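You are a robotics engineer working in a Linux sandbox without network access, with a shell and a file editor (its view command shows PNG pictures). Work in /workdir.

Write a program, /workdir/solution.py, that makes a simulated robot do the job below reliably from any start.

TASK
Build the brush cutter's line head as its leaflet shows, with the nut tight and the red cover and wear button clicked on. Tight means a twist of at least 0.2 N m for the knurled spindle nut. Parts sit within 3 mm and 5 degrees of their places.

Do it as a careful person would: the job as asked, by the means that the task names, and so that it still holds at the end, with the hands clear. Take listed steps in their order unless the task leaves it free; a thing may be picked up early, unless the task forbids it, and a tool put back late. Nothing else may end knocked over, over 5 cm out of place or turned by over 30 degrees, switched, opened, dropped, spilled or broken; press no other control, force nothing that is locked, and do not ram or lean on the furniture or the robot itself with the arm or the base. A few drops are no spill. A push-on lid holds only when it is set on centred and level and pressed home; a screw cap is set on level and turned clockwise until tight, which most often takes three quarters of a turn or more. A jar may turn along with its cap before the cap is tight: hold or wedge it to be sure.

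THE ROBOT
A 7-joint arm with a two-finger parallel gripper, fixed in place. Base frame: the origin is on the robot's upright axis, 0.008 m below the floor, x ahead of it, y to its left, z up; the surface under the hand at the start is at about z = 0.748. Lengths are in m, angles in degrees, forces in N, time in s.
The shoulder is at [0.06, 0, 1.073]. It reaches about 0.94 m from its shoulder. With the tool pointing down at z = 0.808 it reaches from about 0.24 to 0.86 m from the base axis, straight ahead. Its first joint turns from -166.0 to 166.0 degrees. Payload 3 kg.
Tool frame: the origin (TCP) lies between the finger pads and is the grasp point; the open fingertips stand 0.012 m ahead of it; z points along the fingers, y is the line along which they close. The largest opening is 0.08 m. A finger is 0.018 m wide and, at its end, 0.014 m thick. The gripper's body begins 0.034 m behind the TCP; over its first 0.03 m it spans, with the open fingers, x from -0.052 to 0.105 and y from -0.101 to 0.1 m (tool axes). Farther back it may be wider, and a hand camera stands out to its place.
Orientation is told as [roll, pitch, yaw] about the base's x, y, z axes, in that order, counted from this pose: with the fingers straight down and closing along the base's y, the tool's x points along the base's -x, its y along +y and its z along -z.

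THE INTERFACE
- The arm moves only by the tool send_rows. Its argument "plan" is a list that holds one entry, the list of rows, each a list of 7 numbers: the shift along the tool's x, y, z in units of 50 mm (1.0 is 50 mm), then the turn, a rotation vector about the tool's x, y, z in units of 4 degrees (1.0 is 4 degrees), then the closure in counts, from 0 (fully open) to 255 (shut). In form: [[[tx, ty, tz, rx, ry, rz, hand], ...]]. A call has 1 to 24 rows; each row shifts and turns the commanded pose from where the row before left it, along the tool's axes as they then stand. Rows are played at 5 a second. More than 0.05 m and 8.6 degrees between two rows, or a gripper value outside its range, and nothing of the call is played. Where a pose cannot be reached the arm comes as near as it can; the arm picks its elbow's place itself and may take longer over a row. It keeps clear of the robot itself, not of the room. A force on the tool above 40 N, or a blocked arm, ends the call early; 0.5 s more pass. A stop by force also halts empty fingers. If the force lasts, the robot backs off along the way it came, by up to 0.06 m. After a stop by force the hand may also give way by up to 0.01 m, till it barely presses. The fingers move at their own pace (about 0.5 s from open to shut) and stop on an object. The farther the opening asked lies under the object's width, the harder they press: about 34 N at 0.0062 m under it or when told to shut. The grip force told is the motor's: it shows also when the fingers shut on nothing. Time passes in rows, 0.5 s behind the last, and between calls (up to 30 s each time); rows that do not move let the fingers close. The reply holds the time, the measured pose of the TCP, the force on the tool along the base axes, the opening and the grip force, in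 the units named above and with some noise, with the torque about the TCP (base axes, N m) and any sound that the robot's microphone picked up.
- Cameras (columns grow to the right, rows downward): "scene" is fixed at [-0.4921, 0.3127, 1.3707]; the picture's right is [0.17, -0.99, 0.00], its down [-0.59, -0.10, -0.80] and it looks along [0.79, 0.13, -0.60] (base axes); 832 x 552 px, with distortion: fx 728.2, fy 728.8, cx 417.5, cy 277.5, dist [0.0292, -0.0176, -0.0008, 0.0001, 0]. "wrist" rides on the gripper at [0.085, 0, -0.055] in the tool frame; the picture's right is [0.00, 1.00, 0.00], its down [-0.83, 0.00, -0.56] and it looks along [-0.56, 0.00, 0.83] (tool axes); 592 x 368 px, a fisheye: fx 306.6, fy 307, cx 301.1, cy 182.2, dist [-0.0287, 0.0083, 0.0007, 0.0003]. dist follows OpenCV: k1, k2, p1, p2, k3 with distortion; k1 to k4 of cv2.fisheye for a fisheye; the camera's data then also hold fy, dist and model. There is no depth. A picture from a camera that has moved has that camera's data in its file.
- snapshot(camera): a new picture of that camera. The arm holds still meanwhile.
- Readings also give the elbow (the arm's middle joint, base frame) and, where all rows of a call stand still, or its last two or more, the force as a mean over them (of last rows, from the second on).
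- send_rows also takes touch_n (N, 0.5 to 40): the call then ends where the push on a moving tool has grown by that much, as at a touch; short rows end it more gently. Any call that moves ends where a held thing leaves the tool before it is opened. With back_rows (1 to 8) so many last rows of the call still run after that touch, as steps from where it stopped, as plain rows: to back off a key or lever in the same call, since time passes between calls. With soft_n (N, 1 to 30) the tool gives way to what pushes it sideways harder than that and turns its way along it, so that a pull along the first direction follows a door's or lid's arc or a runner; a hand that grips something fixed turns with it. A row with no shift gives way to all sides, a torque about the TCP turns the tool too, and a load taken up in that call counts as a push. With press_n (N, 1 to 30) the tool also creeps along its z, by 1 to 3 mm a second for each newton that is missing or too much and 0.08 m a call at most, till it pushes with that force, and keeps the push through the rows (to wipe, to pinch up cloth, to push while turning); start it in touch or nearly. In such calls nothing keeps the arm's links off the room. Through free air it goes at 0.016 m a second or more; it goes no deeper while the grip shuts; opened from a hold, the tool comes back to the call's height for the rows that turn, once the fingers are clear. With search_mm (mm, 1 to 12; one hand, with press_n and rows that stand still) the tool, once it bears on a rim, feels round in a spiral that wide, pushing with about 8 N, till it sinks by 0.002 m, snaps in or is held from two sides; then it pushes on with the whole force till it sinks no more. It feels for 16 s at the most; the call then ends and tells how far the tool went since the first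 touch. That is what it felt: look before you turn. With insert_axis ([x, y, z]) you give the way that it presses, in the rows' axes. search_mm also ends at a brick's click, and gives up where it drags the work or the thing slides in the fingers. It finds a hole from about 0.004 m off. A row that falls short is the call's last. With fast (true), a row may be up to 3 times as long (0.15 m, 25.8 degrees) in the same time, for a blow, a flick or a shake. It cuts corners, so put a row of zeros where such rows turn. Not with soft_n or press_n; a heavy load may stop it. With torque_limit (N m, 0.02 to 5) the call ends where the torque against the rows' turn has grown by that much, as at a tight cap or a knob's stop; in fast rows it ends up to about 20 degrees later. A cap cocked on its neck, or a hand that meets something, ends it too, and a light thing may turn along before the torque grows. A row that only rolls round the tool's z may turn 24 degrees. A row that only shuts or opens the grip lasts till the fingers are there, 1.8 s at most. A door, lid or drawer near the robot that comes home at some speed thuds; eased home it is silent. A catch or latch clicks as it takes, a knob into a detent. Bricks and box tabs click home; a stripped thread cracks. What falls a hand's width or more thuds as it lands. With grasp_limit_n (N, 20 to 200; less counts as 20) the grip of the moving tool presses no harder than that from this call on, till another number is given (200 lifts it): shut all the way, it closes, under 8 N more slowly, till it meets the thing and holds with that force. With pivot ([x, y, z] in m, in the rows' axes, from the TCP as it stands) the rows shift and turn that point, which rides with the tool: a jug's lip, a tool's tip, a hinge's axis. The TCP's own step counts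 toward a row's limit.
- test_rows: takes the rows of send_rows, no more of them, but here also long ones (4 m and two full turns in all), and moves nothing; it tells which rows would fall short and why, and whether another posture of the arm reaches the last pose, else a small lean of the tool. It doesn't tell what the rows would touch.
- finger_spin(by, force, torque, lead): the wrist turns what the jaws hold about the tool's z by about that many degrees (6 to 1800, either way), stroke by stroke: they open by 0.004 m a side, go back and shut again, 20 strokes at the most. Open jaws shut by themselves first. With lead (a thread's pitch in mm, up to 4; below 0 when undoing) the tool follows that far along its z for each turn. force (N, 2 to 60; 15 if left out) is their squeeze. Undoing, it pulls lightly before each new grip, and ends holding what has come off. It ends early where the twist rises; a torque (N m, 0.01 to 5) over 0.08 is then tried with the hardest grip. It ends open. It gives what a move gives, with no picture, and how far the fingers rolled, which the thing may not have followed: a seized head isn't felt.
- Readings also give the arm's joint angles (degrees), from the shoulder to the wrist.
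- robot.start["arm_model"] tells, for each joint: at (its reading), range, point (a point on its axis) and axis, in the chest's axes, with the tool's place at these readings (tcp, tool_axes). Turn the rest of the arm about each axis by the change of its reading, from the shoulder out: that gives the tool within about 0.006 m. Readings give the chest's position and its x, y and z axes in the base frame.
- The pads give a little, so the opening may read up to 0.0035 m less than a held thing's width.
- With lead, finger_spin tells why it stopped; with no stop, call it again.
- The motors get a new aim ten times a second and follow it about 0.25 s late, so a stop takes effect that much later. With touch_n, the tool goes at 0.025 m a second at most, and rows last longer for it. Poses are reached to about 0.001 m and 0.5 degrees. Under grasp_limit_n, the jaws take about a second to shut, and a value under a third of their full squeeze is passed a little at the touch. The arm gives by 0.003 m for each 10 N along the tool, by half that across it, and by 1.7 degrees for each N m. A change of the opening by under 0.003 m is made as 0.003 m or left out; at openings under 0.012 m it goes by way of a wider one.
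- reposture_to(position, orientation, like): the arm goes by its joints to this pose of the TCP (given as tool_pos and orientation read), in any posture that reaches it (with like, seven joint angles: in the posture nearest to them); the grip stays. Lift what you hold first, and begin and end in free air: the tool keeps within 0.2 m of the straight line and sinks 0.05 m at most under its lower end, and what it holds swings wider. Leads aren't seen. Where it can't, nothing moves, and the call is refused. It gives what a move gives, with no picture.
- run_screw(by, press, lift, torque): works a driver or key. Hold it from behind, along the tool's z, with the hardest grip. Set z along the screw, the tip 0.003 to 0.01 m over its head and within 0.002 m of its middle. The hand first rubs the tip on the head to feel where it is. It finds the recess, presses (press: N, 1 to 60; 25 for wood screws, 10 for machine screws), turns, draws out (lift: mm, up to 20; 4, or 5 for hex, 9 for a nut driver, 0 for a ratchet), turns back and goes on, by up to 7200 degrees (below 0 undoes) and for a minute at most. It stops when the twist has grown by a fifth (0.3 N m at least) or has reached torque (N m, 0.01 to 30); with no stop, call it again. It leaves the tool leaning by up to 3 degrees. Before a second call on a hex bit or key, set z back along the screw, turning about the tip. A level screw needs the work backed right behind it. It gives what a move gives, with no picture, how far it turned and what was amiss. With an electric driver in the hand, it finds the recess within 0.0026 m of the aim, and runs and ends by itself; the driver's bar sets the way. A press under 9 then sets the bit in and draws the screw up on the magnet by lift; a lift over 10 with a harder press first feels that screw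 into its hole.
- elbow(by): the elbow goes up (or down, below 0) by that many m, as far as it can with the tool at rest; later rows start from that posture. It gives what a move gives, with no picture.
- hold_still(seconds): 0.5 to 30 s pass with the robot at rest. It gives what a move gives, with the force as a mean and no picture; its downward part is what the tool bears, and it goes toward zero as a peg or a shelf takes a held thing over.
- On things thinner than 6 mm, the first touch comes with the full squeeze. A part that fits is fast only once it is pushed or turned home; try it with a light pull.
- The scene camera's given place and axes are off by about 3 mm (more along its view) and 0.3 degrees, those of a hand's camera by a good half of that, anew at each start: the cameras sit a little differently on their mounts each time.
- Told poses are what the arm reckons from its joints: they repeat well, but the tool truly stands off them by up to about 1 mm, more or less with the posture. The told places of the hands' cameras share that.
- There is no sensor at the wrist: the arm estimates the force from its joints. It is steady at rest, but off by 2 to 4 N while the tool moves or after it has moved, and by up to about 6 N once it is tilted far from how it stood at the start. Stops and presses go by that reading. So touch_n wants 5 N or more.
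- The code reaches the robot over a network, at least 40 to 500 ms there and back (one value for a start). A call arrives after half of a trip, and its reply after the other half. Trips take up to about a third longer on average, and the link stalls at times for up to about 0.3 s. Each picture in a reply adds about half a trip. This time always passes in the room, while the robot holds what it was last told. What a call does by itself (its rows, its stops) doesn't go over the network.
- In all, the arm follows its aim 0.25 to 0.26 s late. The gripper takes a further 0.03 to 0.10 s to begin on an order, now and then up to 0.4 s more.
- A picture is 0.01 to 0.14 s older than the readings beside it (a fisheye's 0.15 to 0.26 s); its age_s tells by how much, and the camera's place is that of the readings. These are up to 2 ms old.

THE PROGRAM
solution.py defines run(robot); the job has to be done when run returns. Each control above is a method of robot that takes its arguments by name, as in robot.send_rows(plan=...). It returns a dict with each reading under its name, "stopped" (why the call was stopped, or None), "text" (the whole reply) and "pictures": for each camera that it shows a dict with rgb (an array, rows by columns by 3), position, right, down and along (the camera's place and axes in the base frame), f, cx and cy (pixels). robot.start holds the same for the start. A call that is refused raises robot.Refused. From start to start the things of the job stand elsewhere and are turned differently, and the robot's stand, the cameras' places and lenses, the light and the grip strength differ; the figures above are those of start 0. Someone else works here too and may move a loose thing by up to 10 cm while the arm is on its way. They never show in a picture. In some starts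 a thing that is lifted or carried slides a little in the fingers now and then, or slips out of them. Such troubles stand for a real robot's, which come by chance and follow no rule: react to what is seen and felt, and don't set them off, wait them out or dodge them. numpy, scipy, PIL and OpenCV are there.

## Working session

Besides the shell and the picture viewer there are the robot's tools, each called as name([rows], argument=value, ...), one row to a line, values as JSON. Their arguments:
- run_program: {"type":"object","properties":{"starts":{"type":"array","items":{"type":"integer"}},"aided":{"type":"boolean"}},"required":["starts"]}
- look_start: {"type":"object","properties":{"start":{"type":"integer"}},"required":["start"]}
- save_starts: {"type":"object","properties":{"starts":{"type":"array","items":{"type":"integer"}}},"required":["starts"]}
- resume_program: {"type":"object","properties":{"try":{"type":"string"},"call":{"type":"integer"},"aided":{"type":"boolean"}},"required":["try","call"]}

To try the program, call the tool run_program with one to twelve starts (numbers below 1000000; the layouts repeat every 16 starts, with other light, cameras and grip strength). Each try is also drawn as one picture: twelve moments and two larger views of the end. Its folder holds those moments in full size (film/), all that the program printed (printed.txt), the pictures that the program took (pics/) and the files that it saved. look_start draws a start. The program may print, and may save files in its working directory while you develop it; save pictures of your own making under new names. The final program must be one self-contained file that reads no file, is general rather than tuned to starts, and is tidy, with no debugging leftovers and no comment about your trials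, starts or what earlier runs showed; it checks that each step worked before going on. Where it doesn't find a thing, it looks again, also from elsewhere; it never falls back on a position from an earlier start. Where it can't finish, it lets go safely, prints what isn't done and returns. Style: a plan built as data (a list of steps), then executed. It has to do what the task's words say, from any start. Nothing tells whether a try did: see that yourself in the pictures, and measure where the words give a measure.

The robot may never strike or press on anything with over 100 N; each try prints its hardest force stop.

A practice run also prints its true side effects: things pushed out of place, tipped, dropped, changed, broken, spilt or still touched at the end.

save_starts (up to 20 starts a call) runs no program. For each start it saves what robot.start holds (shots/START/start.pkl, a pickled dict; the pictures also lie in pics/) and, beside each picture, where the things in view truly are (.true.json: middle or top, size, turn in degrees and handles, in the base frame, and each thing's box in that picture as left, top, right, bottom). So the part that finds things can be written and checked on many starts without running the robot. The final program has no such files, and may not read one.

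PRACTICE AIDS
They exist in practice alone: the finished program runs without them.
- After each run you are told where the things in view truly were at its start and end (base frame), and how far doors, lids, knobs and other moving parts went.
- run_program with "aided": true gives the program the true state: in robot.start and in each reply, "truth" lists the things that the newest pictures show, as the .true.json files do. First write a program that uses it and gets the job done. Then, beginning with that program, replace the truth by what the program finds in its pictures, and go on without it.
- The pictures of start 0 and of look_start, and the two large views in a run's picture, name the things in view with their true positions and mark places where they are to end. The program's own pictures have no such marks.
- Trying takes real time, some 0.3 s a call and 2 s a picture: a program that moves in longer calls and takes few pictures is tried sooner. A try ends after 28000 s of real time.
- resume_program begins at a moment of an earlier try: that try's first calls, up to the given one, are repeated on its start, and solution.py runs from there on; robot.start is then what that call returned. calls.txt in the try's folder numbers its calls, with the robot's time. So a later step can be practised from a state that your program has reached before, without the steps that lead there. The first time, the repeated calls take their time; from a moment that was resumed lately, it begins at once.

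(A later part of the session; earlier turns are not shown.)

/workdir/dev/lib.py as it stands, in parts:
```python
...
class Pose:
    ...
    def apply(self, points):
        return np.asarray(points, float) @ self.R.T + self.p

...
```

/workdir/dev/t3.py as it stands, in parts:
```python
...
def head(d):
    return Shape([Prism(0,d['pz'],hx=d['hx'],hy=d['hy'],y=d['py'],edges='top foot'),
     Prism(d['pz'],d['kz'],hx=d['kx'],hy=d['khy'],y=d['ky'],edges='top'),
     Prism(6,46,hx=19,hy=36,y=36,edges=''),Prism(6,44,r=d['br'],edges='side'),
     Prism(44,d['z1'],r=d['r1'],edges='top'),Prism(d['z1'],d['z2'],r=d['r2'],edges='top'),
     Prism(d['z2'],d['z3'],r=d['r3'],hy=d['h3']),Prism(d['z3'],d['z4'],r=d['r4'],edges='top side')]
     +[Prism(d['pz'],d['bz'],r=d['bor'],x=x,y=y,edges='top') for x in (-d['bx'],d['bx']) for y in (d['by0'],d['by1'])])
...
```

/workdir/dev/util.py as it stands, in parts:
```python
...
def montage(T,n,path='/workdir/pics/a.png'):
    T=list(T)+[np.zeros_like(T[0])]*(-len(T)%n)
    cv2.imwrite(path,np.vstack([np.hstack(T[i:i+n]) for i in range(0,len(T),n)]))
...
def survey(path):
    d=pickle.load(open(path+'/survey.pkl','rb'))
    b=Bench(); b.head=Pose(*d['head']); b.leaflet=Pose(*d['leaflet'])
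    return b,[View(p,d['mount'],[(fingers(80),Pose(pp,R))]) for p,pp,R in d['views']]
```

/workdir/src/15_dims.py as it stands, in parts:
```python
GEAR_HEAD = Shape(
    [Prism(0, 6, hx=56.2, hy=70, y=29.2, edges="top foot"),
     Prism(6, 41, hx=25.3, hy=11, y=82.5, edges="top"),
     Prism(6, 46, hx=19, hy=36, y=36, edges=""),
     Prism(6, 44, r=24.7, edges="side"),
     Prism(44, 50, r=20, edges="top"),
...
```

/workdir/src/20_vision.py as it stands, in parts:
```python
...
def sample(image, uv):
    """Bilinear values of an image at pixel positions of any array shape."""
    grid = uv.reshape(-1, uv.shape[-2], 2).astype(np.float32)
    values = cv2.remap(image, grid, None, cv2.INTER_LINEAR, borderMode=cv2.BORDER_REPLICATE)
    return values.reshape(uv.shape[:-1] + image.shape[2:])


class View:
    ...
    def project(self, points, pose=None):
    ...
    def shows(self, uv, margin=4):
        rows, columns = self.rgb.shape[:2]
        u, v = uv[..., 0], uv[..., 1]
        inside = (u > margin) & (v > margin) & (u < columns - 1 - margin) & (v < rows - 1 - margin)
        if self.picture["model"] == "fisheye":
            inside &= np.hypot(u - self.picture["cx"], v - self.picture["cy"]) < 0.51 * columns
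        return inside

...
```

```bash
cd /workdir && cat src/20_vision.py src/30_find.py
```

```text
# ---------------------------------------------------------------- seeing

def sample(image, uv):
    """Bilinear values of an image at pixel positions of any array shape."""
    grid = uv.reshape(-1, uv.shape[-2], 2).astype(np.float32)
    values = cv2.remap(image, grid, None, cv2.INTER_LINEAR, borderMode=cv2.BORDER_REPLICATE)
    return values.reshape(uv.shape[:-1] + image.shape[2:])


class View:
    """One picture with its camera. `screens` are (shape, pose) pairs that may hide what is sought."""

    def __init__(self, picture, mount=None, screens=()):
        self.picture, self.screens = picture, list(screens)
        self.rgb = np.ascontiguousarray(picture["rgb"], np.uint8)
        axes = np.array([picture["right"], picture["down"], picture["along"]], float).T
        self.told = Pose(1000 * np.array(picture["position"]), Rotation.from_matrix(axes).as_matrix())
        self.remount(np.zeros(6) if mount is None else mount)
        r, g, b = cv2.split(np.log(cv2.GaussianBlur(self.rgb.astype(np.float32), (0, 0), 0.7) + 25))
        self.tone = cv2.merge([(r + g + b) / 3, 1.2 * (r - b), 1.2 * (g - (r + b) / 2)])
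        self.fields = {}

    def remount(self, mount):
        self.pose = self.told @ Pose().nudged(mount)

    def project(self, points, pose=None):
        q = (pose or self.pose).local(points)
        lens, k = self.picture, self.picture["dist"]
        x, y, z = q[..., 0], q[..., 1], q[..., 2]
        if lens["model"] == "fisheye":
            r = np.hypot(x, y) + 1e-9
            angle = np.arctan2(r, z)
            scale = angle * np.polyval([k[3], k[2], k[1], k[0], 1], angle * angle) / r
            u, v = x * scale, y * scale
        else:
            x, y = np.clip(x / np.maximum(z, 1), -1, 1), np.clip(y / np.maximum(z, 1), -1, 1)
            r2 = x * x + y * y
            scale = np.polyval([k[4], k[1], k[0], 1], r2)
            u = x * scale + 2 * k[2] * x * y + k[3] * (r2 + 2 * x * x)
            v = y * scale + 2 * k[3] * x * y + k[2] * (r2 + 2 * y * y)
        return np.stack([lens["cx"] + lens["f"] * u, lens["cy"] + lens["fy"] * v], axis=-1)

    def onto_level(self, uv, z):
        """Where the ray through a pixel meets the level z."""
        lens = self.picture
        matrix = np.array([[lens["f"], 0, lens["cx"]], [0, lens["fy"], lens["cy"]], [0, 0, 1]])
        undistort = cv2.fisheye.undistortPoints if lens["model"] == "fisheye" else cv2.undistortPoints
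        flat = undistort(np.array([[uv]], float), matrix, np.array(lens["dist"], float))
        ray = self.pose.R @ np.append(flat.ravel(), 1)
        return self.pose.p + ray * (z - self.pose.p[2]) / min(ray[2], -1e-3)

    def shows(self, uv, margin=4):
        rows, columns = self.rgb.shape[:2]
        u, v = uv[..., 0], uv[..., 1]
        inside = (u > margin) & (v > margin) & (u < columns - 1 - margin) & (v < rows - 1 - margin)
        if self.picture["model"] == "fisheye":
            inside &= np.hypot(u - self.picture["cx"], v - self.picture["cy"]) < 0.51 * columns
        return inside

    def unscreened(self, points):
        free = np.ones(len(points), bool)
        for screen, place in self.screens:
            free &= ~screen.hides(place.local(points), place.local(self.pose.p))
        return free

    def sees(self, points):
        return self.shows(self.project(points), 10) & self.unscreened(points)

    def busyness(self):
        """From 0 on the plain bench top to 1 on sharp detail."""
        energy = sum((cv2.Sobel(self.tone, cv2.CV_32F, dx, 1 - dx, ksize=5, scale=1 / 128) ** 2).sum(axis=2) for dx in (0, 1))
        return energy / (energy + 12 * np.median(energy) + 2e-4)

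    def colour_of(self, middle, radius):
        """Colour of a thing against the bench top round it."""
        a = np.radians(np.arange(0, 360, 6))
        around = sample(self.tone, self.project(middle + (radius + 25) * np.c_[np.cos(a), np.sin(a), 0 * a]))
        lighter = around[around[:, 0] >= np.percentile(around[:, 0], 30)]
        return np.median(sample(self.tone, self.project(middle + grid(0.8 * radius, radius / 8))), axis=0) - np.median(lighter, axis=0)

    def field(self, blur):
        """Edge direction at each pixel as a doubled-angle vector whose length is near 1 on a clear edge."""
        if blur not in self.fields:
            tone = cv2.GaussianBlur(self.tone, (0, 0), blur)
            gx, gy = (cv2.Sobel(tone, cv2.CV_32F, dx, 1 - dx, scale=0.125) for dx in (1, 0))
            xx, yy, xy = (gx * gx).sum(axis=2), (gy * gy).sum(axis=2), (gx * gy).sum(axis=2)
            energy = xx + yy
            level = 0.5 * energy + cv2.GaussianBlur(energy, (0, 0), 2.5 + blur) + 6 * np.median(energy) + 1e-4
            self.fields[blur] = cv2.merge([(xx - yy) / level, 2 * xy / level])
        return self.fields[blur]

    def edges(self, shape, pose):
        """The edges in sight: points in the shape's frame, their pixels and their normals in the picture."""
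        points, tangents = shape.edges_from(pose.local(self.pose.p))
        world = pose.apply(points)
        uv = self.project(world)
        along = self.project(pose.apply(points + 0.1 * tangents)) - uv
        size = np.linalg.norm(along, axis=1)
        keep = self.shows(uv) & (size > 0.03 * self.picture["f"] / length(pose.p - self.pose.p))
        keep[keep] = self.unscreened(world[keep])
        along = along[keep] / size[keep, None]
        return points[keep], uv[keep], np.c_[-along[:, 1], along[:, 0]]

    def agreement(self, uv, normals, blur):
        """How well the picture's edges run as the normals say, per point, from -1 to 1."""
        doubled = np.c_[normals[:, 0] ** 2 - normals[:, 1] ** 2, 2 * normals[:, 0] * normals[:, 1]]
        return (sample(self.field(blur), uv) * doubled.astype(np.float32)).sum(axis=-1)

    def nearest_edges(self, uv, normals, reach):
        """Distance in pixels, along each normal, to the likeliest edge, and a weight for it."""
        steps = np.arange(-reach - 1.0, reach + 1.01, 0.5)
        line = uv[:, None] + steps[None, :, None] * normals[:, None]
        aside = normals[:, None, ::-1] * (1, -1)
        profile = sum(sample(self.tone, line + k * aside) for k in (-1, 0, 1)) / 3
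        slope = np.linalg.norm(profile[:, 2:] - profile[:, :-2], axis=2)
        left, mid, right = slope[:, :-2], slope[:, 1:-1], slope[:, 2:]
        steps = steps[2:-2]
        merit = np.sqrt(mid) * ((mid >= left) & (mid > right)) * np.exp(-(steps / reach) ** 2)
        at = (np.arange(len(uv)), merit.argmax(axis=1))
        between = 0.25 * (right[at] - left[at]) / np.maximum(2 * mid[at] - left[at] - right[at], 1e-6)
        weight = (merit[at] > 0) * mid[at] ** 2 / (mid[at] ** 2 + 0.04 ** 2)
        return steps[at[1]] + np.clip(between, -0.25, 0.25), weight


def match(shape, pose, views, blur=0.6):
    """Mean agreement of the shape's edges with the pictures: about 0 for chance, over 0.4 for a good fit."""
    found = [view.agreement(uv, normals, blur) for view in views
             for _, uv, normals in [view.edges(shape, pose)] if len(uv)]
    return float(np.concatenate(found).mean()) if found else 0.0


def sweep(shape, poses, views, shifts, blur):
    """The best of all given poses under all given shifts, with its mean agreement."""
    best = (-1.0, poses[0])
    for pose in poses:
        total, count = np.zeros(len(shifts)), 0
        for view in views:
            points, uv, normals = view.edges(shape, pose)
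            if len(uv):
                thin = slice(None, None, 1 + len(uv) // 200)
                world = pose.apply(points[thin])
                rates = np.stack([view.project(world + axis) - uv[thin] for axis in np.eye(3)])
                total += view.agreement(uv[thin] + np.tensordot(shifts, rates, 1), normals[thin], blur).sum(axis=1)
                count += len(world)
        if count and total.max() / count > best[0]:
            best = (total.max() / count, pose.shifted(shifts[total.argmax()]))
    return best


def grid(reach, step, first=(1, 0, 0), second=(0, 1, 0)):
    """Shifts that fill a disc in the plane of two directions."""
    run = np.arange(-int(reach / step), int(reach / step) + 1) * step
    a, b = (v.ravel() for v in np.meshgrid(run, run))
    keep = np.hypot(a, b) <= reach + 1e-6
    return np.outer(a[keep], first) + np.outer(b[keep], second)


def edge_equations(shape, pose, view, reach):
    """Weighted linear equations for a nudge of the pose (first six columns) and of the camera (last six)."""
    points, uv, normals = view.edges(shape, pose)
    if not len(uv):
        return np.zeros((0, 12)), np.zeros(0), np.zeros(0)
    offsets, weights = view.nearest_edges(uv, normals, reach)
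    moved = [view.project(pose.nudged(step).apply(points)) for step in 0.01 * np.eye(6)]
    moved += [view.project(pose.apply(points), view.pose @ Pose().nudged(step)) for step in 0.01 * np.eye(6)]
    return ((np.array(moved) - uv) * normals).sum(axis=2).T / 0.01, offsets, weights


def robust_solve(rates, offsets, weights, reach, spread, drift):
    """Least squares that discounts outliers; each unknown, with its drift so far, is held to its spread."""
    answer, prior = np.zeros(rates.shape[1]), 1 / np.asarray(spread, float) ** 2
    for scale in (reach, reach / 2, reach / 3, reach / 3):
        trust = weights / (1 + ((offsets - rates @ answer) / scale) ** 2) ** 2
        answer = np.linalg.solve((rates.T * trust) @ rates + np.diag(prior), (rates.T * trust) @ offsets - prior * drift)
    return answer


def refine(shape, pose, views, spread, axes=np.eye(3), reaches=(4, 3, 2, 2)):
    """Fits the pose to the pictures. `spread` tells how free it is along and about the given axes."""
    basis, drift = np.kron(np.eye(2), axes), np.zeros(6)
    for reach in reaches:
        rates, offsets, weights = (np.concatenate(c) for c in zip(*(edge_equations(shape, pose, v, reach) for v in views)))
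        step = robust_solve(rates[:, :6] @ basis, offsets, weights, reach, spread, drift)
        pose, drift = pose.nudged(basis @ step), drift + step
    return pose


# ---------------------------------------------------------------- finding

FIXED = 1e-3
ON_BENCH = (10, 10, FIXED, FIXED, FIXED, 10)
LEVEL = (10, 10, 10, FIXED, FIXED, 10)


def find_gear_head(view, level):
    """The best fit of the gear head to any green patch of the picture, if the bench is at about that level."""
    r, g, b = cv2.split(cv2.GaussianBlur(view.rgb, (0, 0), 1.5).astype(np.float32))
    green = cv2.morphologyEx(((g > 1.2 * r + 5) & (g > 1.1 * b)).astype(np.uint8), cv2.MORPH_CLOSE, np.ones((5, 5)))
    patches = cv2.findContours(green, cv2.RETR_EXTERNAL, cv2.CHAIN_APPROX_SIMPLE)[0]
    best = (0.0, None)
    for patch in sorted(patches, key=cv2.contourArea, reverse=True)[:4]:
        middle = view.onto_level(cv2.minAreaRect(patch)[0], level + 8) - 8 * UP
        if cv2.contourArea(patch) < 200 or length(middle[:2]) > 1000:
            continue
        guesses = [Pose.upright(middle, yaw) @ Pose((0, -29, 0)) for yaw in range(0, 360, 5)]
        pose = refine(GEAR_HEAD, sweep(GEAR_HEAD, guesses, [view], grid(36, 2.5), 1.3)[1], [view], ON_BENCH)
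        best = max(best, (match(GEAR_HEAD, pose, [view]), pose), key=lambda fit: fit[0])
    return best


def find_leaflet(views, head):
    """Fit of the leaflet's card, which leans back behind the gear head; the origin is the middle of its foot."""
    guesses = [head @ Pose.upright((x, 170, 0), yaw) @ LEAFLET_SLOPE for x in (-60, 30, 120) for yaw in range(-30, 31, 2)]
    pose = sweep(LEAFLET, guesses, views, grid(80, 4), 1.8)[1]
    guesses = [pose.nudged(np.r_[0, 0, 0, UP * yaw]) for yaw in np.arange(-3, 3.1, 0.5)]
    pose = refine(LEAFLET, sweep(LEAFLET, guesses, views, grid(16, 1.5), 1.3)[1], views, LEVEL)
    return match(LEAFLET, pose, views, 1.3), pose


def calibrate(views, head, mount, height_spread, reaches):
    """Fits the gear head's pose and the error of the wrist camera's mount together."""
    spread = (10, 10, height_spread, FIXED, FIXED, 5, 1, 1, 1.5, 0.04, 0.04, 0.04)
    for view in views:
        view.remount(mount)
    for reach in reaches:
        rates, offsets, weights = (np.concatenate(c) for c in zip(*(edge_equations(GEAR_HEAD, head, v, reach) for v in views)))
        step = robust_solve(rates, offsets, weights, reach, spread, np.r_[np.zeros(6), mount])
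        head, mount = head.nudged(step[:6]), mount + step[6:]
        for view in views:
            view.remount(mount)
    return head, mount


def nearest_views(views, point, count=2):
    """The closest views that have the point in plain sight."""
    around = point + grid(10, 10)
    return sorted((v for v in views if v.sees(around).all()), key=lambda v: length(v.pose.p - point))[:count]


class Chart:
    """A map of the bench top, made from some views, that tells where there is any detail."""
    CELL = 3.0

    def __init__(self, views, frame, low, high):
        self.views = views
        x, y = np.meshgrid(*(np.arange(a, b, self.CELL) for a, b in zip(low, high)))
        self.places = frame.apply(np.stack([x, y, 0 * x], axis=-1))
        points = self.places + 12 * UP
        total, weights = np.zeros(x.shape), np.full(x.shape, 1e-3)
        for view in views:
            weight = view.sees(points.reshape(-1, 3)).reshape(x.shape) * (300 / np.linalg.norm(points - view.pose.p, axis=2)) ** 4
            total, weights = total + weight * sample(view.busyness(), view.project(points)), weights + weight
        self.detail = (total / weights).astype(np.float32)

    def spots(self, radius):
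        """Places where something of about that radius stands out, the likeliest first."""
        size = radius / self.CELL
        contrast = cv2.GaussianBlur(self.detail, (0, 0), 0.7 * size) - 0.7 * cv2.GaussianBlur(self.detail, (0, 0), 1.6 * size)
        peaks = (contrast == ndimage.maximum_filter(contrast, int(size) + 2)) & (contrast > 0.04)
        return self.places[peaks][np.argsort(-contrast[peaks])]


def fit_standing(shape, place, views, reach):
    """Fits an upright shape within reach of a place on the bench."""
    pixel = length(views[0].pose.p - place) / views[0].picture["f"]
    yaws = range(0, 180, 15) if shape.keyed else (0,)
    rough = yaws if shape is EYELET else (0,)
    pose = sweep(shape, [Pose.upright(place, yaw) for yaw in rough], views, grid(reach, max(1.3 * pixel, reach / 25)), 1.0)[1]
    pose = sweep(shape, [Pose.upright(pose.p, yaw) for yaw in yaws], views, grid(3 * pixel, 0.6 * pixel), 0.6)[1]
    return refine(shape, pose, views, ON_BENCH, reaches=(3, 2, 2, 2))


def has_colour(part, pose, view):
    colour = view.colour_of(pose.apply(0.6 * part.shape.height * UP), part.shape.radius)
    return bool(np.all((colour > part.colour[0]) & (colour < part.colour[1])))


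def find_standing(part, chart, is_free):
    """Fits of the upright part at the chart's free spots, as (match, pose), the best first."""
    fits, radius = [], part.shape.radius
    for place in [spot for spot in chart.spots(radius) if is_free(spot, 0)][:30]:
        views = nearest_views(chart.views, place + 10 * UP)
        if views:
            pose = fit_standing(part.shape, place, views, 0.9 * radius)
            if is_free(pose.p, 0.7 * radius) and has_colour(part, pose, views[0]):
                fits.append((match(part.shape, pose, views), pose))
    return sorted(fits, key=lambda fit: -fit[0])
```

```bash
cd /workdir && cat src/40_arm.py src/50_room.py src/60_job.py
```

```text
# ---------------------------------------------------------------- the arm

FINGERS_DOWN = np.diag([-1.0, 1.0, -1.0])
FINGERTIP = 12.0
WIDEST = 80.0
CAMERA_AT = np.array([85.0, 0.0, -55.0])
CAMERA_ALONG = np.array([-0.56, 0.0, 0.828])
GIVE_PER_NEWTON = 0.33


def tool_axes(yaw, lean=0.0):
    """Fingers down with the camera facing along yaw; a lean swings the fingers that way too."""
    return turn(UP * yaw) @ turn((0, -lean, 0)) @ FINGERS_DOWN


def swing_and_yaw(axes):
    """Splits the tool's axes into a yaw and the level rotation vector that then leans it."""
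    normal = np.cross(-UP, axes[:, 2])
    swing = normal * np.degrees(np.arctan2(length(normal), -axes[2, 2])) / max(length(normal), 1e-9)
    return swing, Pose(R=turn(-swing) @ axes @ FINGERS_DOWN).yaw


def fingers(gap):
    """The two fingers in the tool's frame."""
    return Shape([prism for side in (-1, 1) for prism in (
        Prism(-8, FINGERTIP + 0.5, hx=10, hy=8, y=side * (gap / 2 + 7.5)),
        Prism(-20, -8, hx=10, hy=10, y=side * (gap / 2 + 13)),
        Prism(-40, -20, hx=12, hy=16, y=side * (gap / 2 + 15)))], spacing=20)


def hand_points(gap):
    """Points on the outside of fingers, gripper, camera and wrist, in the tool's frame."""
    points = [(x, side * (gap / 2 + y), z) for side in (-1, 1) for x in (-9, 0, 9)
              for y, z in ((0, 12), (7, 12), (14, 12), (16, -5), (21, -18), (27, -30))]
    points += [(x, y, z) for x, z in ((-22, -34), (0, -34), (22, -34), (-32, -80), (32, -80)) for y in np.linspace(-102, 102, 15)]
    points += [(x, y, z) for x, z in ((65, -45), (85, -34), (107, -45), (115, -70), (-52, -50), (-52, -95)) for y in (-22, 0, 22)]
    points += [(r * np.cos(a), r * np.sin(a), z) for r, z in ((90, -125), (70, -230)) for a in np.radians(range(0, 360, 20))]
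    return np.array(points, float)


class Arm:
    """Moves the tool between poses, and keeps track of both the commanded pose (aim) and the measured one."""

    def __init__(self, robot):
        self.robot = robot
        model = robot.start["arm_model"]
        joints, tcp, last_axis = 1000 * np.array(model["point"]), 1000 * np.array(model["tcp"]), np.array(model["axis"][6])
        self.shoulder = 1000 * np.array(robot.start["chest position"]) + joints[1]
        self.stretch = length(joints[3] - joints[1]) + length(joints[5] - joints[3])
        self.tool_length = float((tcp - joints[5]) @ last_axis)
        self.wrist_offset = length(np.cross(tcp - joints[5], last_axis))
        self.twist_range = (15 - model["range"][6][1], -15 - model["range"][6][0])
        self.read(robot.start)
        self.aim, self.opening = self.pose, WIDEST

    def read(self, reply):
        self.reply = reply
        axes = Rotation.from_euler("xyz", reply["orientation"], degrees=True).as_matrix() @ FINGERS_DOWN
        self.pose = Pose(1000 * np.array(reply["tool_pos"]), axes)
        self.gap = 1000 * reply["finger_gap"]
        self.force = np.array(reply.get("mean force", reply["force"]))

    def outward(self, point):
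        return heading(point - self.shoulder)

    def twist(self, pose):
        """The tool's yaw against the outward direction, which the last joint has to make up."""
        middle = np.mean(self.twist_range)
        return wrap(swing_and_yaw(pose.R)[1] - self.outward(pose.p) - middle) + middle

    def spare_reach(self, pose):
        along = pose.R[:, 2]
        out = pose.p - self.tool_length * along - self.shoulder
        return self.stretch - np.hypot(out @ along, length(np.cross(out, along)) - self.wrist_offset)

    def reaches(self, pose):
        wrist = pose.p - self.tool_length * pose.R[:, 2] - self.shoulder
        outward_lean = pose.R[:2, 2] @ wrist[:2] / length(wrist[:2])
        return (self.spare_reach(pose) > 4 and length(wrist[:2]) > 230 + 900 * np.clip(outward_lean, 0, 0.4)
                and self.twist_range[0] <= self.twist(pose) <= self.twist_range[1])

    def between(self, start, end, step):
        """Poses on the straight way from start to end, each within a row of the one before."""
        (swing0, yaw0), (swing1, _) = swing_and_yaw(start.R), swing_and_yaw(end.R)
        yaw_by = self.twist(end) - self.twist(start) + wrap(self.outward(end.p) - self.outward(start.p))
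        count = int(np.ceil(max(length(end.p - start.p) / step, np.hypot(yaw_by, length(swing1 - swing0)) / 7.5, 1)))
        return [Pose(start.p + t * (end.p - start.p), turn(swing0 + t * (swing1 - swing0)) @ tool_axes(yaw0 + t * yaw_by))
                for t in np.arange(1, count + 1) / count]

    def play(self, poses, **options):
        """Sends the poses as rows. Returns why the robot stopped early, or None."""
        for first in range(0, len(poses), 24):
            start, rows = self.aim, []
            for pose in poses[first:first + 24]:
                step = self.aim.inverse() @ pose
                rows.append([*(step.p / 50).tolist(), *(turn_of(step.R) / 4).tolist(), round(255 * (1 - self.opening / WIDEST))])
                self.aim = pose
            try:
                self.read(self.robot.send_rows(plan=[rows], **options))
            except self.robot.Refused:
                self.aim = start
                raise
            if self.reply["stopped"] or "press_n" in options:
                self.recover_aim()
            if self.reply["stopped"]:
                return self.reply["stopped"]
        return None

    def recover_aim(self):
        """Works out the commanded pose after a call that changed it by itself."""
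        near = length((self.aim.p - self.pose.p)[:2]) < 1.2
        level = self.pose.p[2] - GIVE_PER_NEWTON * max(self.force[2], 0)
        aligned = length(turn_of(self.aim.R.T @ self.pose.R)) < 0.8
        self.aim = Pose([*(self.aim if near else self.pose).p[:2], level], (self.aim if aligned else self.pose).R)

    def move(self, *stations, step=45.0):
        """Moves through free air by way of the given poses, and comes to rest."""
        stations = [self.aim, *stations]
        poses = [pose for a, b in zip(stations, stations[1:]) for pose in self.between(a, b, step)]
        stopped = self.play(poses + poses[-1:])
        if stopped or length(self.pose.p - self.aim.p) > 2.5:
            self.aim = self.pose
        if stopped:
            raise Trouble(f"the arm was {stopped}")

    def settle(self, target, tolerance=0.25):
        """Trims the aim until the measured pose is on the target; the joints stick a little."""
        for _ in range(5):
            miss, askew = target.p - self.pose.p, turn_of(target.R @ self.pose.R.T)
            if length(miss[:2]) < tolerance and abs(miss[2]) < 1 and length(askew) < 0.6:
                break
            gain = 0.7 if length(miss) < 1.5 else 1.0
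            self.play(self.between(self.aim, self.aim.nudged(np.r_[gain * miss, askew * (length(askew) >= 0.6)]), 20))

    def feel(self, shift, force=7.0, step=4.0):
        """Moves straight until the tool meets something. Returns whether it did."""
        return bool(self.play(self.between(self.aim, self.aim.shifted(shift), step), touch_n=force))

    def open_to(self, opening):
        self.opening = float(np.clip(opening, 0, WIDEST))
        self.play([self.aim])


# ---------------------------------------------------------------- the bench

def box_distance(points, low, high):
    beyond = np.maximum(np.array(low) - points, points - np.array(high))
    return np.linalg.norm(np.maximum(beyond, 0), axis=-1) + np.minimum(beyond.max(axis=-1), 0)


def post_distance(points, foot, radius, top):
    radial = np.linalg.norm(points[:, :2] - foot[:2], axis=1)
    return box_distance(np.c_[radial, points[:, 2]], (-radius, 0), (radius, top))


class Bench:
    """What is known of the things on the bench, and how much room they leave."""

    def __init__(self):
        self.head = None
        self.leaflet = None
        self.loose = {}
        self.fitted = {}

    @property
    def level(self):
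        return self.head.p[2]

    def room(self, points, without=None):
        """The least distance from the points to the leaflet, the gear head and the parts."""
        on_head = self.head.local(points)
        stand = self.leaflet @ LEAFLET_SLOPE.inverse()
        distances = [np.maximum(box_distance(stand.local(points), (-210, 0, -50), (210, 195, 262)), self.leaflet.local(points)[:, 2]) - 5,
                     box_distance(on_head, (-57, -42, 0), (57, 100, 11)),
                     box_distance(on_head, (-26, -26, 0), (26, 108, 52)),
                     post_distance(points, self.head.p, 8, self.level + GEAR_HEAD.height)]
        for part, pose in (self.loose | self.fitted).items():
            if part is not without:
                outline = pose.apply(part.shape.points)
                middle = pose.apply(UP * part.shape.height / 2)
                radius = np.linalg.norm((outline - middle)[:, :2], axis=1).max()
                distances.append(post_distance(points, middle, radius, outline[:, 2].max()))
        return float(np.min(distances))

    def is_free(self, place, radius):
        """Whether a thing of that radius could stand at the place."""
        return self.room(place[None] + 3 * UP) > radius - 2

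    def room_along(self, poses, body, without=None):
        return self.room(np.vstack([pose.apply(body) for pose in poses]), without)


# ---------------------------------------------------------------- getting about and looking

NOMINAL_LEVEL = 745.0
SURVEY_POINTS = ((-230, 130), (-230, -110), (0, -130), (220, -130), (220, 60), (0, 80))


class Worker:
    """The arm and its cameras at the bench."""

    def __init__(self, robot):
        self.robot, self.arm, self.bench = robot, Arm(robot), Bench()
        self.mount = np.zeros(6)
        self.load = np.zeros((0, 3))

    def snapshot(self):
        picture = self.robot.snapshot(camera="wrist")["pictures"]["wrist"]
        return View(picture, self.mount, [(fingers(self.arm.gap), self.arm.pose)])

    def travel(self, target, without=None):
        """Goes up, across and down to the target, by the shortest of a few ways that keep clear of everything."""
        arm, bench, start = self.arm, self.bench, self.arm.aim
        body = np.vstack([hand_points(max(arm.gap, arm.opening)), self.load])
        wanted = min(15, bench.room_along([start, target], body, without) - 1)
        backs = [np.zeros(3)] + [-distance * bench.head.R[:, 1] for distance in (80, 160)]
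        ways = []
        for rise in (0, 30, 60, 100, 160, 240):
            height = max(start.p[2], target.p[2]) + rise
            over = [pose.shifted(UP * (height - pose.p[2])) for pose in (start, target)]
            for back in backs:
                detour = [pose.shifted(back) for pose in over if bench.head.local(pose.p)[1] > 20 and back.any()]
                stations = [start] + [self.within_reach(pose) for pose in (over[0], *detour, over[1])] + [target]
                legs = [(a, b) for a, b in zip(stations, stations[1:]) if length(a.p - b.p) + length(a.R - b.R) > 1e-3]
                room = bench.room_along([start] + [p for a, b in legs for p in arm.between(a, b, 12)], body, without)
                ways.append((max(wanted - room, 0), sum(length(a.p - b.p) for a, b in legs), [b for _, b in legs]))
            if min(way[0] for way in ways) == 0:
                break
        lack, _, stations = min(ways, key=lambda way: way[:2])
        if lack > 10:
            raise Trouble("there is no clear way for the hand")
        arm.move(*stations, target, step=30 if len(self.load) else 45)

    def within_reach(self, pose):
        """The pose, drawn in toward the shoulder as far as it has to be."""
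        inward = turn(UP * self.arm.outward(pose.p)) @ (-2, 0, 0)
        for _ in range(150):
            if self.arm.spare_reach(pose) > 4:
                break
            pose = pose.shifted(inward)
        return pose

    def look_at(self, point, distance, yaw=None):
        """A wrist picture of the point from about that distance, facing as nearly along yaw as there is room for."""
        arm = self.arm
        yaw = arm.outward(point) if yaw is None else yaw
        body, options = hand_points(max(arm.gap, arm.opening)), []
        for farther in (0, 40, 100):
            for lean in (0, 12, 24):
                for aside in range(-180, 180, 15):
                    axes = tool_axes(yaw + aside, lean)
                    ideal = Pose(point - axes @ (CAMERA_AT + (distance + farther) * CAMERA_ALONG), axes)
                    pose = self.within_reach(ideal)
                    options.append((abs(aside) + 3 * lean + 2 * farther + 2 * length(pose.p - ideal.p), pose))
        for _, pose in sorted(options, key=lambda option: option[0]):
            if arm.reaches(pose) and self.bench.room_along([pose], body) > 15:
                self.travel(pose)
                return self.snapshot()
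        raise Trouble("there is no room to take a look")

    def sight_gear_head(self):
        """Finds the gear head and the leaflet roughly, from afar."""
        for view in self.distant_views():
            score, head = find_gear_head(view, NOMINAL_LEVEL)
            if score > 0.35:
                self.bench.head, self.bench.leaflet = head, find_leaflet([view], head)[1]
                return
        raise Trouble("the gear head is not in sight")

    def distant_views(self):
        """The scene camera's pictures, then the wrist camera's from along an arc at the starting height."""
        yield View(self.robot.start["pictures"]["scene"])
        yield self.snapshot()
        first = self.arm.outward(self.arm.pose.p)
        for yaw in np.clip(first + np.array([0, -35, -70, -35, 0, 35, 70]), -150, 150):
            place = self.arm.shoulder + turn(UP * yaw) @ (420, 0, 0)
            self.arm.move(Pose([*place[:2], self.arm.aim.p[2]], tool_axes(yaw)))
            yield self.snapshot()
            yield View(self.robot.snapshot(camera="scene")["pictures"]["scene"])

    def measure_gear_head(self):
        """Looks at the spindle from four sides and touches its top; this also calibrates the wrist camera."""
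        arm, bench = self.arm, self.bench
        view = self.look_at(bench.head.apply((0, 20, 30)), 260)
        guesses = [bench.head.nudged(np.r_[UP * dz, UP * yaw]) for dz in range(-24, 25, 4) for yaw in (-3, 0, 3)]
        head = refine(GEAR_HEAD, sweep(GEAR_HEAD, guesses, [view], grid(45, 2), 1.3)[1], [view], LEVEL)
        if match(GEAR_HEAD, head, [view]) < 0.35:
            raise Trouble("the gear head is not where it seemed to be")
        bench.leaflet, bench.head = bench.leaflet.shifted(head.p - bench.head.p), head
        outward = arm.outward(head.p)
        views = [self.look_at(head.apply(UP * 60), 145, outward + aside) for aside in (180, 90, -90, 0)]
        head, mount = calibrate(views + [view], head, self.mount, 10, (14, 12, 10, 8, 6, 4, 3, 2, 2))
        arm.opening = 0
        arm.move(Pose(head.apply(UP * (GEAR_HEAD.height + FINGERTIP + 15)), tool_axes(outward)))
        if not arm.feel(-28 * UP, force=6, step=2):
            raise Trouble("the spindle's top was not felt")
        rise = arm.pose.p[2] - FINGERTIP - SPINDLE_TOP - head.p[2]
        arm.move(arm.aim.shifted(30 * UP))
        arm.opening = WIDEST
        mount[:3] += rise * UP @ view.told.R
        head, mount = calibrate(views + [view], head.shifted(rise * UP), mount, FIXED, (4, 3, 2, 2, 2))
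        if abs(rise) > 10 or min(match(GEAR_HEAD, head, [v]) for v in views) < 0.35:
            raise Trouble("the views of the gear head do not agree")
        bench.head, self.mount = head, mount

    def survey_views(self):
        return [self.look_at(self.bench.head.apply((x, y, 0)), 290) for x, y in SURVEY_POINTS]
```

```bash
cd /workdir && cat dev/spy.py dev/util.py dev/t8.py dev/x4.py; ls runs
```

```text
import pickle, time, traceback
np.set_printoptions(precision=2, suppress=True, linewidth=170)
LOG = open('log.txt', 'w'); FITS = []; TRUTH = []
def note(*a): print(*a, file=LOG, flush=True)
class Spy:
    def __init__(s, r): s.r = r; s.start = r.start; s.Refused = r.Refused; s.n = 0; s.k = 0
    def __getattr__(s, name):
        def call(**kw):
            l = getattr(s.r, name)(**kw); s.n += 1
            o = {k: (len(v[0]) if k == 'plan' else v) for k, v in kw.items()}
            if 'tool_pos' in l:
                extra = [x for x in l['text'].split('\n') if x.split(':')[0] not in ('clock','tool_pos','orientation','force','mean force','ft_torque','finger_gap','gripper_force','joint angles','elbow','chest position','chest axes',"joints allow a turn about the tool's z of")]
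                extra = [x.replace("the force on the tool changed by as much as was asked; the commanded pose now lies on the row's line, as far along as the tool got", 'touch') for x in extra]
                note('#%d %.0fs' % (s.n, l['clock']), name if name != 'send_rows' else '', ' '.join('%s=%s' % x for x in o.items()), (np.array(l['tool_pos']) * 1000).round(1).tolist(), l['orientation'], 'F', l['force'], 'Tz', l['ft_torque'][2], 'g %.1f %.0f' % (l['finger_gap'] * 1000, l['gripper_force']), *extra)
            elif name == 'snapshot':
                s.k += 1
                for p in l['pictures'].values(): p['k'] = s.k
                note('#%d pic %d' % (s.n, s.k)); s.truth = l.get('truth'); TRUTH.append((s.k, s.truth))
            else: note('#%d' % s.n, name, l['text'])
            return l
        return call
def shape_name(shape): return next((k for k, v in globals().items() if v is shape), None)
_match = match
def match(shape, pose, views, blur=0.6):
    m = _match(shape, pose, views, blur)
    import sys
    who = sys._getframe(1).f_code.co_name
    FITS.append(dict(shape=shape_name(shape), p=pose.p, R=pose.R, score=m, who=who, views=[(v.picture.get('k', 0), v.pose.p, v.pose.R) for v in views]))
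    return m
def dump():
    pickle.dump((FITS, TRUTH), open('fits.pkl', 'wb'))
import sys,pickle,json,glob,time; sys.path.insert(0,'/workdir/dev')
from lib import *
np.set_printoptions(precision=2,suppress=True,linewidth=170)
SH={'grass cup':CUP,'drive plate':PLATE,'spool housing':HOUSING,'line eyelet':EYELET,'bump spring':SPRING,'wound line spool':SPOOL,'bump knob':KNOB,'knurled spindle nut':NUT,'spool cover':COVER,'wear button':BUTTON,'head':GEAR_HEAD}
def overlay(view,shape,pose,size=360,pad=1.25,text='',dots=True):
    pts,uv,n=view.edges(shape,pose)
    al=view.project(pose.apply(shape.points))
    c=(al.max(0)+al.min(0))/2; h=(al.max(0)-al.min(0)).max()/2*pad; s=size/2/h
    M=np.array([[-s,0,size/2+s*c[0]],[0,-s,size/2+s*c[1]]])
    if view.picture['model']!='fisheye': M=np.array([[s,0,size/2-s*c[0]],[0,s,size/2-s*c[1]]])
    im=cv2.warpAffine(view.rgb[...,::-1].copy(),M,(size,size),flags=cv2.INTER_CUBIC)
    im=(255*(im/255)**.7).astype('uint8')
    if dots:
      for q in uv@M[:,:2].T+M[:,2]: cv2.circle(im,(int(q[0]*16),int(q[1]*16)),12,(255,255,0),-1,cv2.LINE_AA,4)
    cv2.putText(im,text,(3,14),0,.45,(0,0,255),1,cv2.LINE_AA)
    return im
def montage(T,n,path='/workdir/pics/a.png'):
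    T=list(T)+[np.zeros_like(T[0])]*(-len(T)%n)
    cv2.imwrite(path,np.vstack([np.hstack(T[i:i+n]) for i in range(0,len(T),n)]))
def joint(items,mount,reaches=(8,6,4,3,2,2,2),ms=(2,2,2,.2,.2,.2)):
    # items: [shape,pose,views]
    for reach in reaches:
        A=[];b=[];w=[];n=len(items)
        for i,(s,p,V) in enumerate(items):
            for v in V:
                v.remount(mount); r,o,ww=edge_equations(s,p,v,reach)
                a=np.zeros((len(o),6*n+6)); a[:,6*i:6*i+6]=r[:,:6]; a[:,-6:]=r[:,6:]; A.append(a);b.append(o);w.append(ww)
        x=robust_solve(np.vstack(A),np.concatenate(b),np.concatenate(w),reach,[10,10,10,1e-3,1e-3,5]*n+list(ms),np.r_[np.zeros(6*n),mount])
        mount=mount+x[-6:]
        for i,it in enumerate(items): it[1]=it[1].nudged(x[6*i:6*i+6])
    for s,p,V in items:
        for v in V: v.remount(mount)
    return mount
def dims(s,obs,reach=2.5):
    # obs: list of (pose, view); per-edge outward and height offsets
    for pi,pr in enumerate(s.prisms):
        for z,word in ((pr.z0,'foot'),(pr.z1,'top'),(None,'side')):
            if word not in pr.edges: continue
            A=[];b=[];w=[]
            for p,v in obs:
                pts,uv,n=v.edges(s,p)
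                if not len(pts): continue
                q=pts-[pr.x,pr.y,0]; r=np.hypot(q[:,0],q[:,1])
                zz=(abs(q[:,2]-z)<1e-6) if z is not None else (q[:,2]>pr.z0+.1)&(q[:,2]<pr.z1-.1)
                ins=(abs(q[:,0])<pr.hx+1e-6)&(abs(q[:,1])<pr.hy+1e-6)&(r<pr.r+1e-6)
                onr=abs(r-pr.radius(q[:,2]))<1e-6; onx=abs(abs(q[:,0])-pr.hx)<1e-6; ony=abs(abs(q[:,1])-pr.hy)<1e-6
                k=zz&ins&(onr|onx|ony)
                if not k.any(): continue
                D=[q*[1,1,0]/(r[:,None]+1e-9)*onr[:,None],np.sign(q)*[1,0,0]*onx[:,None],np.sign(q)*[0,1,0]*ony[:,None],np.tile(UP,(len(q),1))]
                a=np.array([((v.project(p.apply(pts+.01*d))-uv)*n).sum(1)/.01 for d in D]).T
                o,ww=v.nearest_edges(uv,n,reach); A.append(a[k]);b.append(o[k]);w.append(ww[k])
            if not A: continue
            A,b,w=np.vstack(A),np.concatenate(b),np.concatenate(w)
            x=robust_solve(A,b,w,reach,[2]*4,np.zeros(4)); e=b-A@x
            print('   prism %d %-4s z=%s r=%.1f hx=%.1f hy=%.1f: dr,dx,dy,dz'%(pi,word,z,pr.radius(z or pr.z0),pr.hx%999,pr.hy%999),x,'n',len(b),'w %.2f mad %.2f'%(w.mean(),np.median(abs(e[w>.2])) if (w>.2).any() else -1))
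def truth(s):
    return [t for t in json.load(open(f'/workdir/shots/{s}/pics/000_scene.true.json'))['things'] if t['name'] in SH]
def survey(path):
    d=pickle.load(open(path+'/survey.pkl','rb'))
    b=Bench(); b.head=Pose(*d['head']); b.leaflet=Pose(*d['leaflet'])
    return b,[View(p,d['mount'],[(fingers(80),Pose(pp,R))]) for p,pp,R in d['views']]
from util import *
for path in sys.argv[1:]:
    s=int(path.split('start')[1]); b,V=survey(path); t0=time.time()
    for v in V: v.screens.append((GEAR_HEAD,b.head))
    ch=Chart(V,b.head,(-430,-330),(430,360)); print(path,'%.1f'%(time.time()-t0))
    T=truth(s)
    for part in PLAINEST_FIRST:
        f=find_standing(part,ch,b.is_free)
        if not f: print('  NONE',part.name); continue
        b.loose[part]=p=f[0][1]
        e,t=min(((length(np.array(t['centre'][:2])*1000-p.p[:2]),t) for t in T if SH[t['name']] is part.shape),key=lambda x:x[0])
        print('  %-14s %.2f err %.1f yaw %.0f others'%(part.name,f[0][0],e,wrap(p.yaw-t['yaw'],180)*part.shape.keyed),np.array([a for a,q in f if length(q.p-p.p)>10][:3]))
    print('%.1f'%(time.time()-t0))
def run(robot):
    w = Worker(Spy(robot))
    w.sight_gear_head(); w.measure_gear_head()
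    V = w.survey_views()
    s, l = find_leaflet(V, w.bench.head)
    print(w.bench.head.p, w.bench.head.yaw, w.mount, s, l.p, l.yaw, w.bench.leaflet.p, w.bench.leaflet.yaw, [round(f['score'], 2) for f in FITS])
    pickle.dump(dict(head=(w.bench.head.p, w.bench.head.R), mount=w.mount, leaflet=(l.p, l.R), views=[(v.picture, v.screens[0][1].p, v.screens[0][1].R) for v in V]), open('survey.pkl', 'wb'))
    dump()
002_start1
003_start0
005_start0
006_start0
006_start10
006_start3
006_start30
```

View /workdir/start0/pics/000_scene.png

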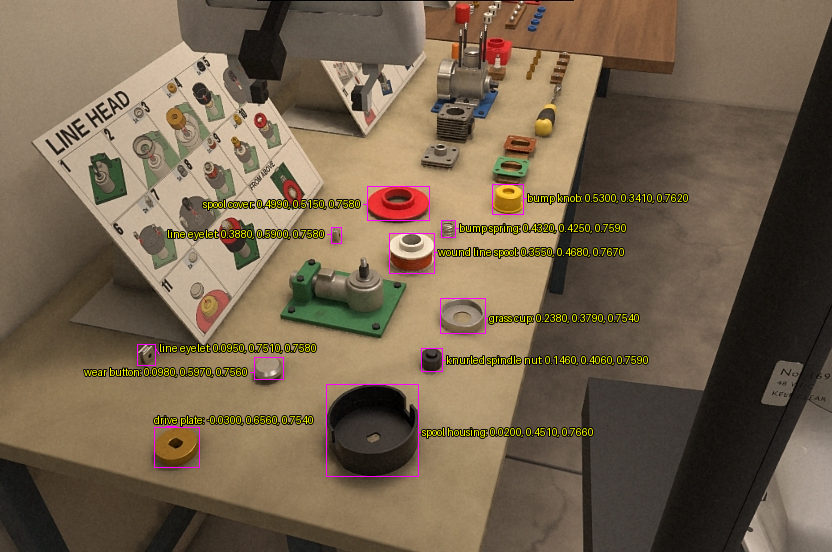

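```bash
cd /workdir && cat > dev/t9.py <<'E'
from util import *
T=[]
for path in sys.argv[1:]:
    s=int(path.split('start')[1]); b,V=survey(path)
    for v in V: v.screens.append((GEAR_HEAD,b.head))
    x,y=np.meshgrid(np.arange(-520,520,1.25),np.arange(400,-400,-1.25))
    P=b.head.apply(np.stack([x,y,0*x],-1)); best=np.zeros(x.shape); im=np.zeros(x.shape+(3,),np.uint8)
    for v in V:
        w=v.shows(v.project(P),6)/np.linalg.norm(P-v.pose.p,axis=2)
        k=w>best; best[k]=w[k]; im[k]=sample(v.rgb,v.project(P))[k]
    T.append(im[...,::-1])
montage(T,2)
E
python3 dev/t9.py runs/006*
```

```text
(no output)
```

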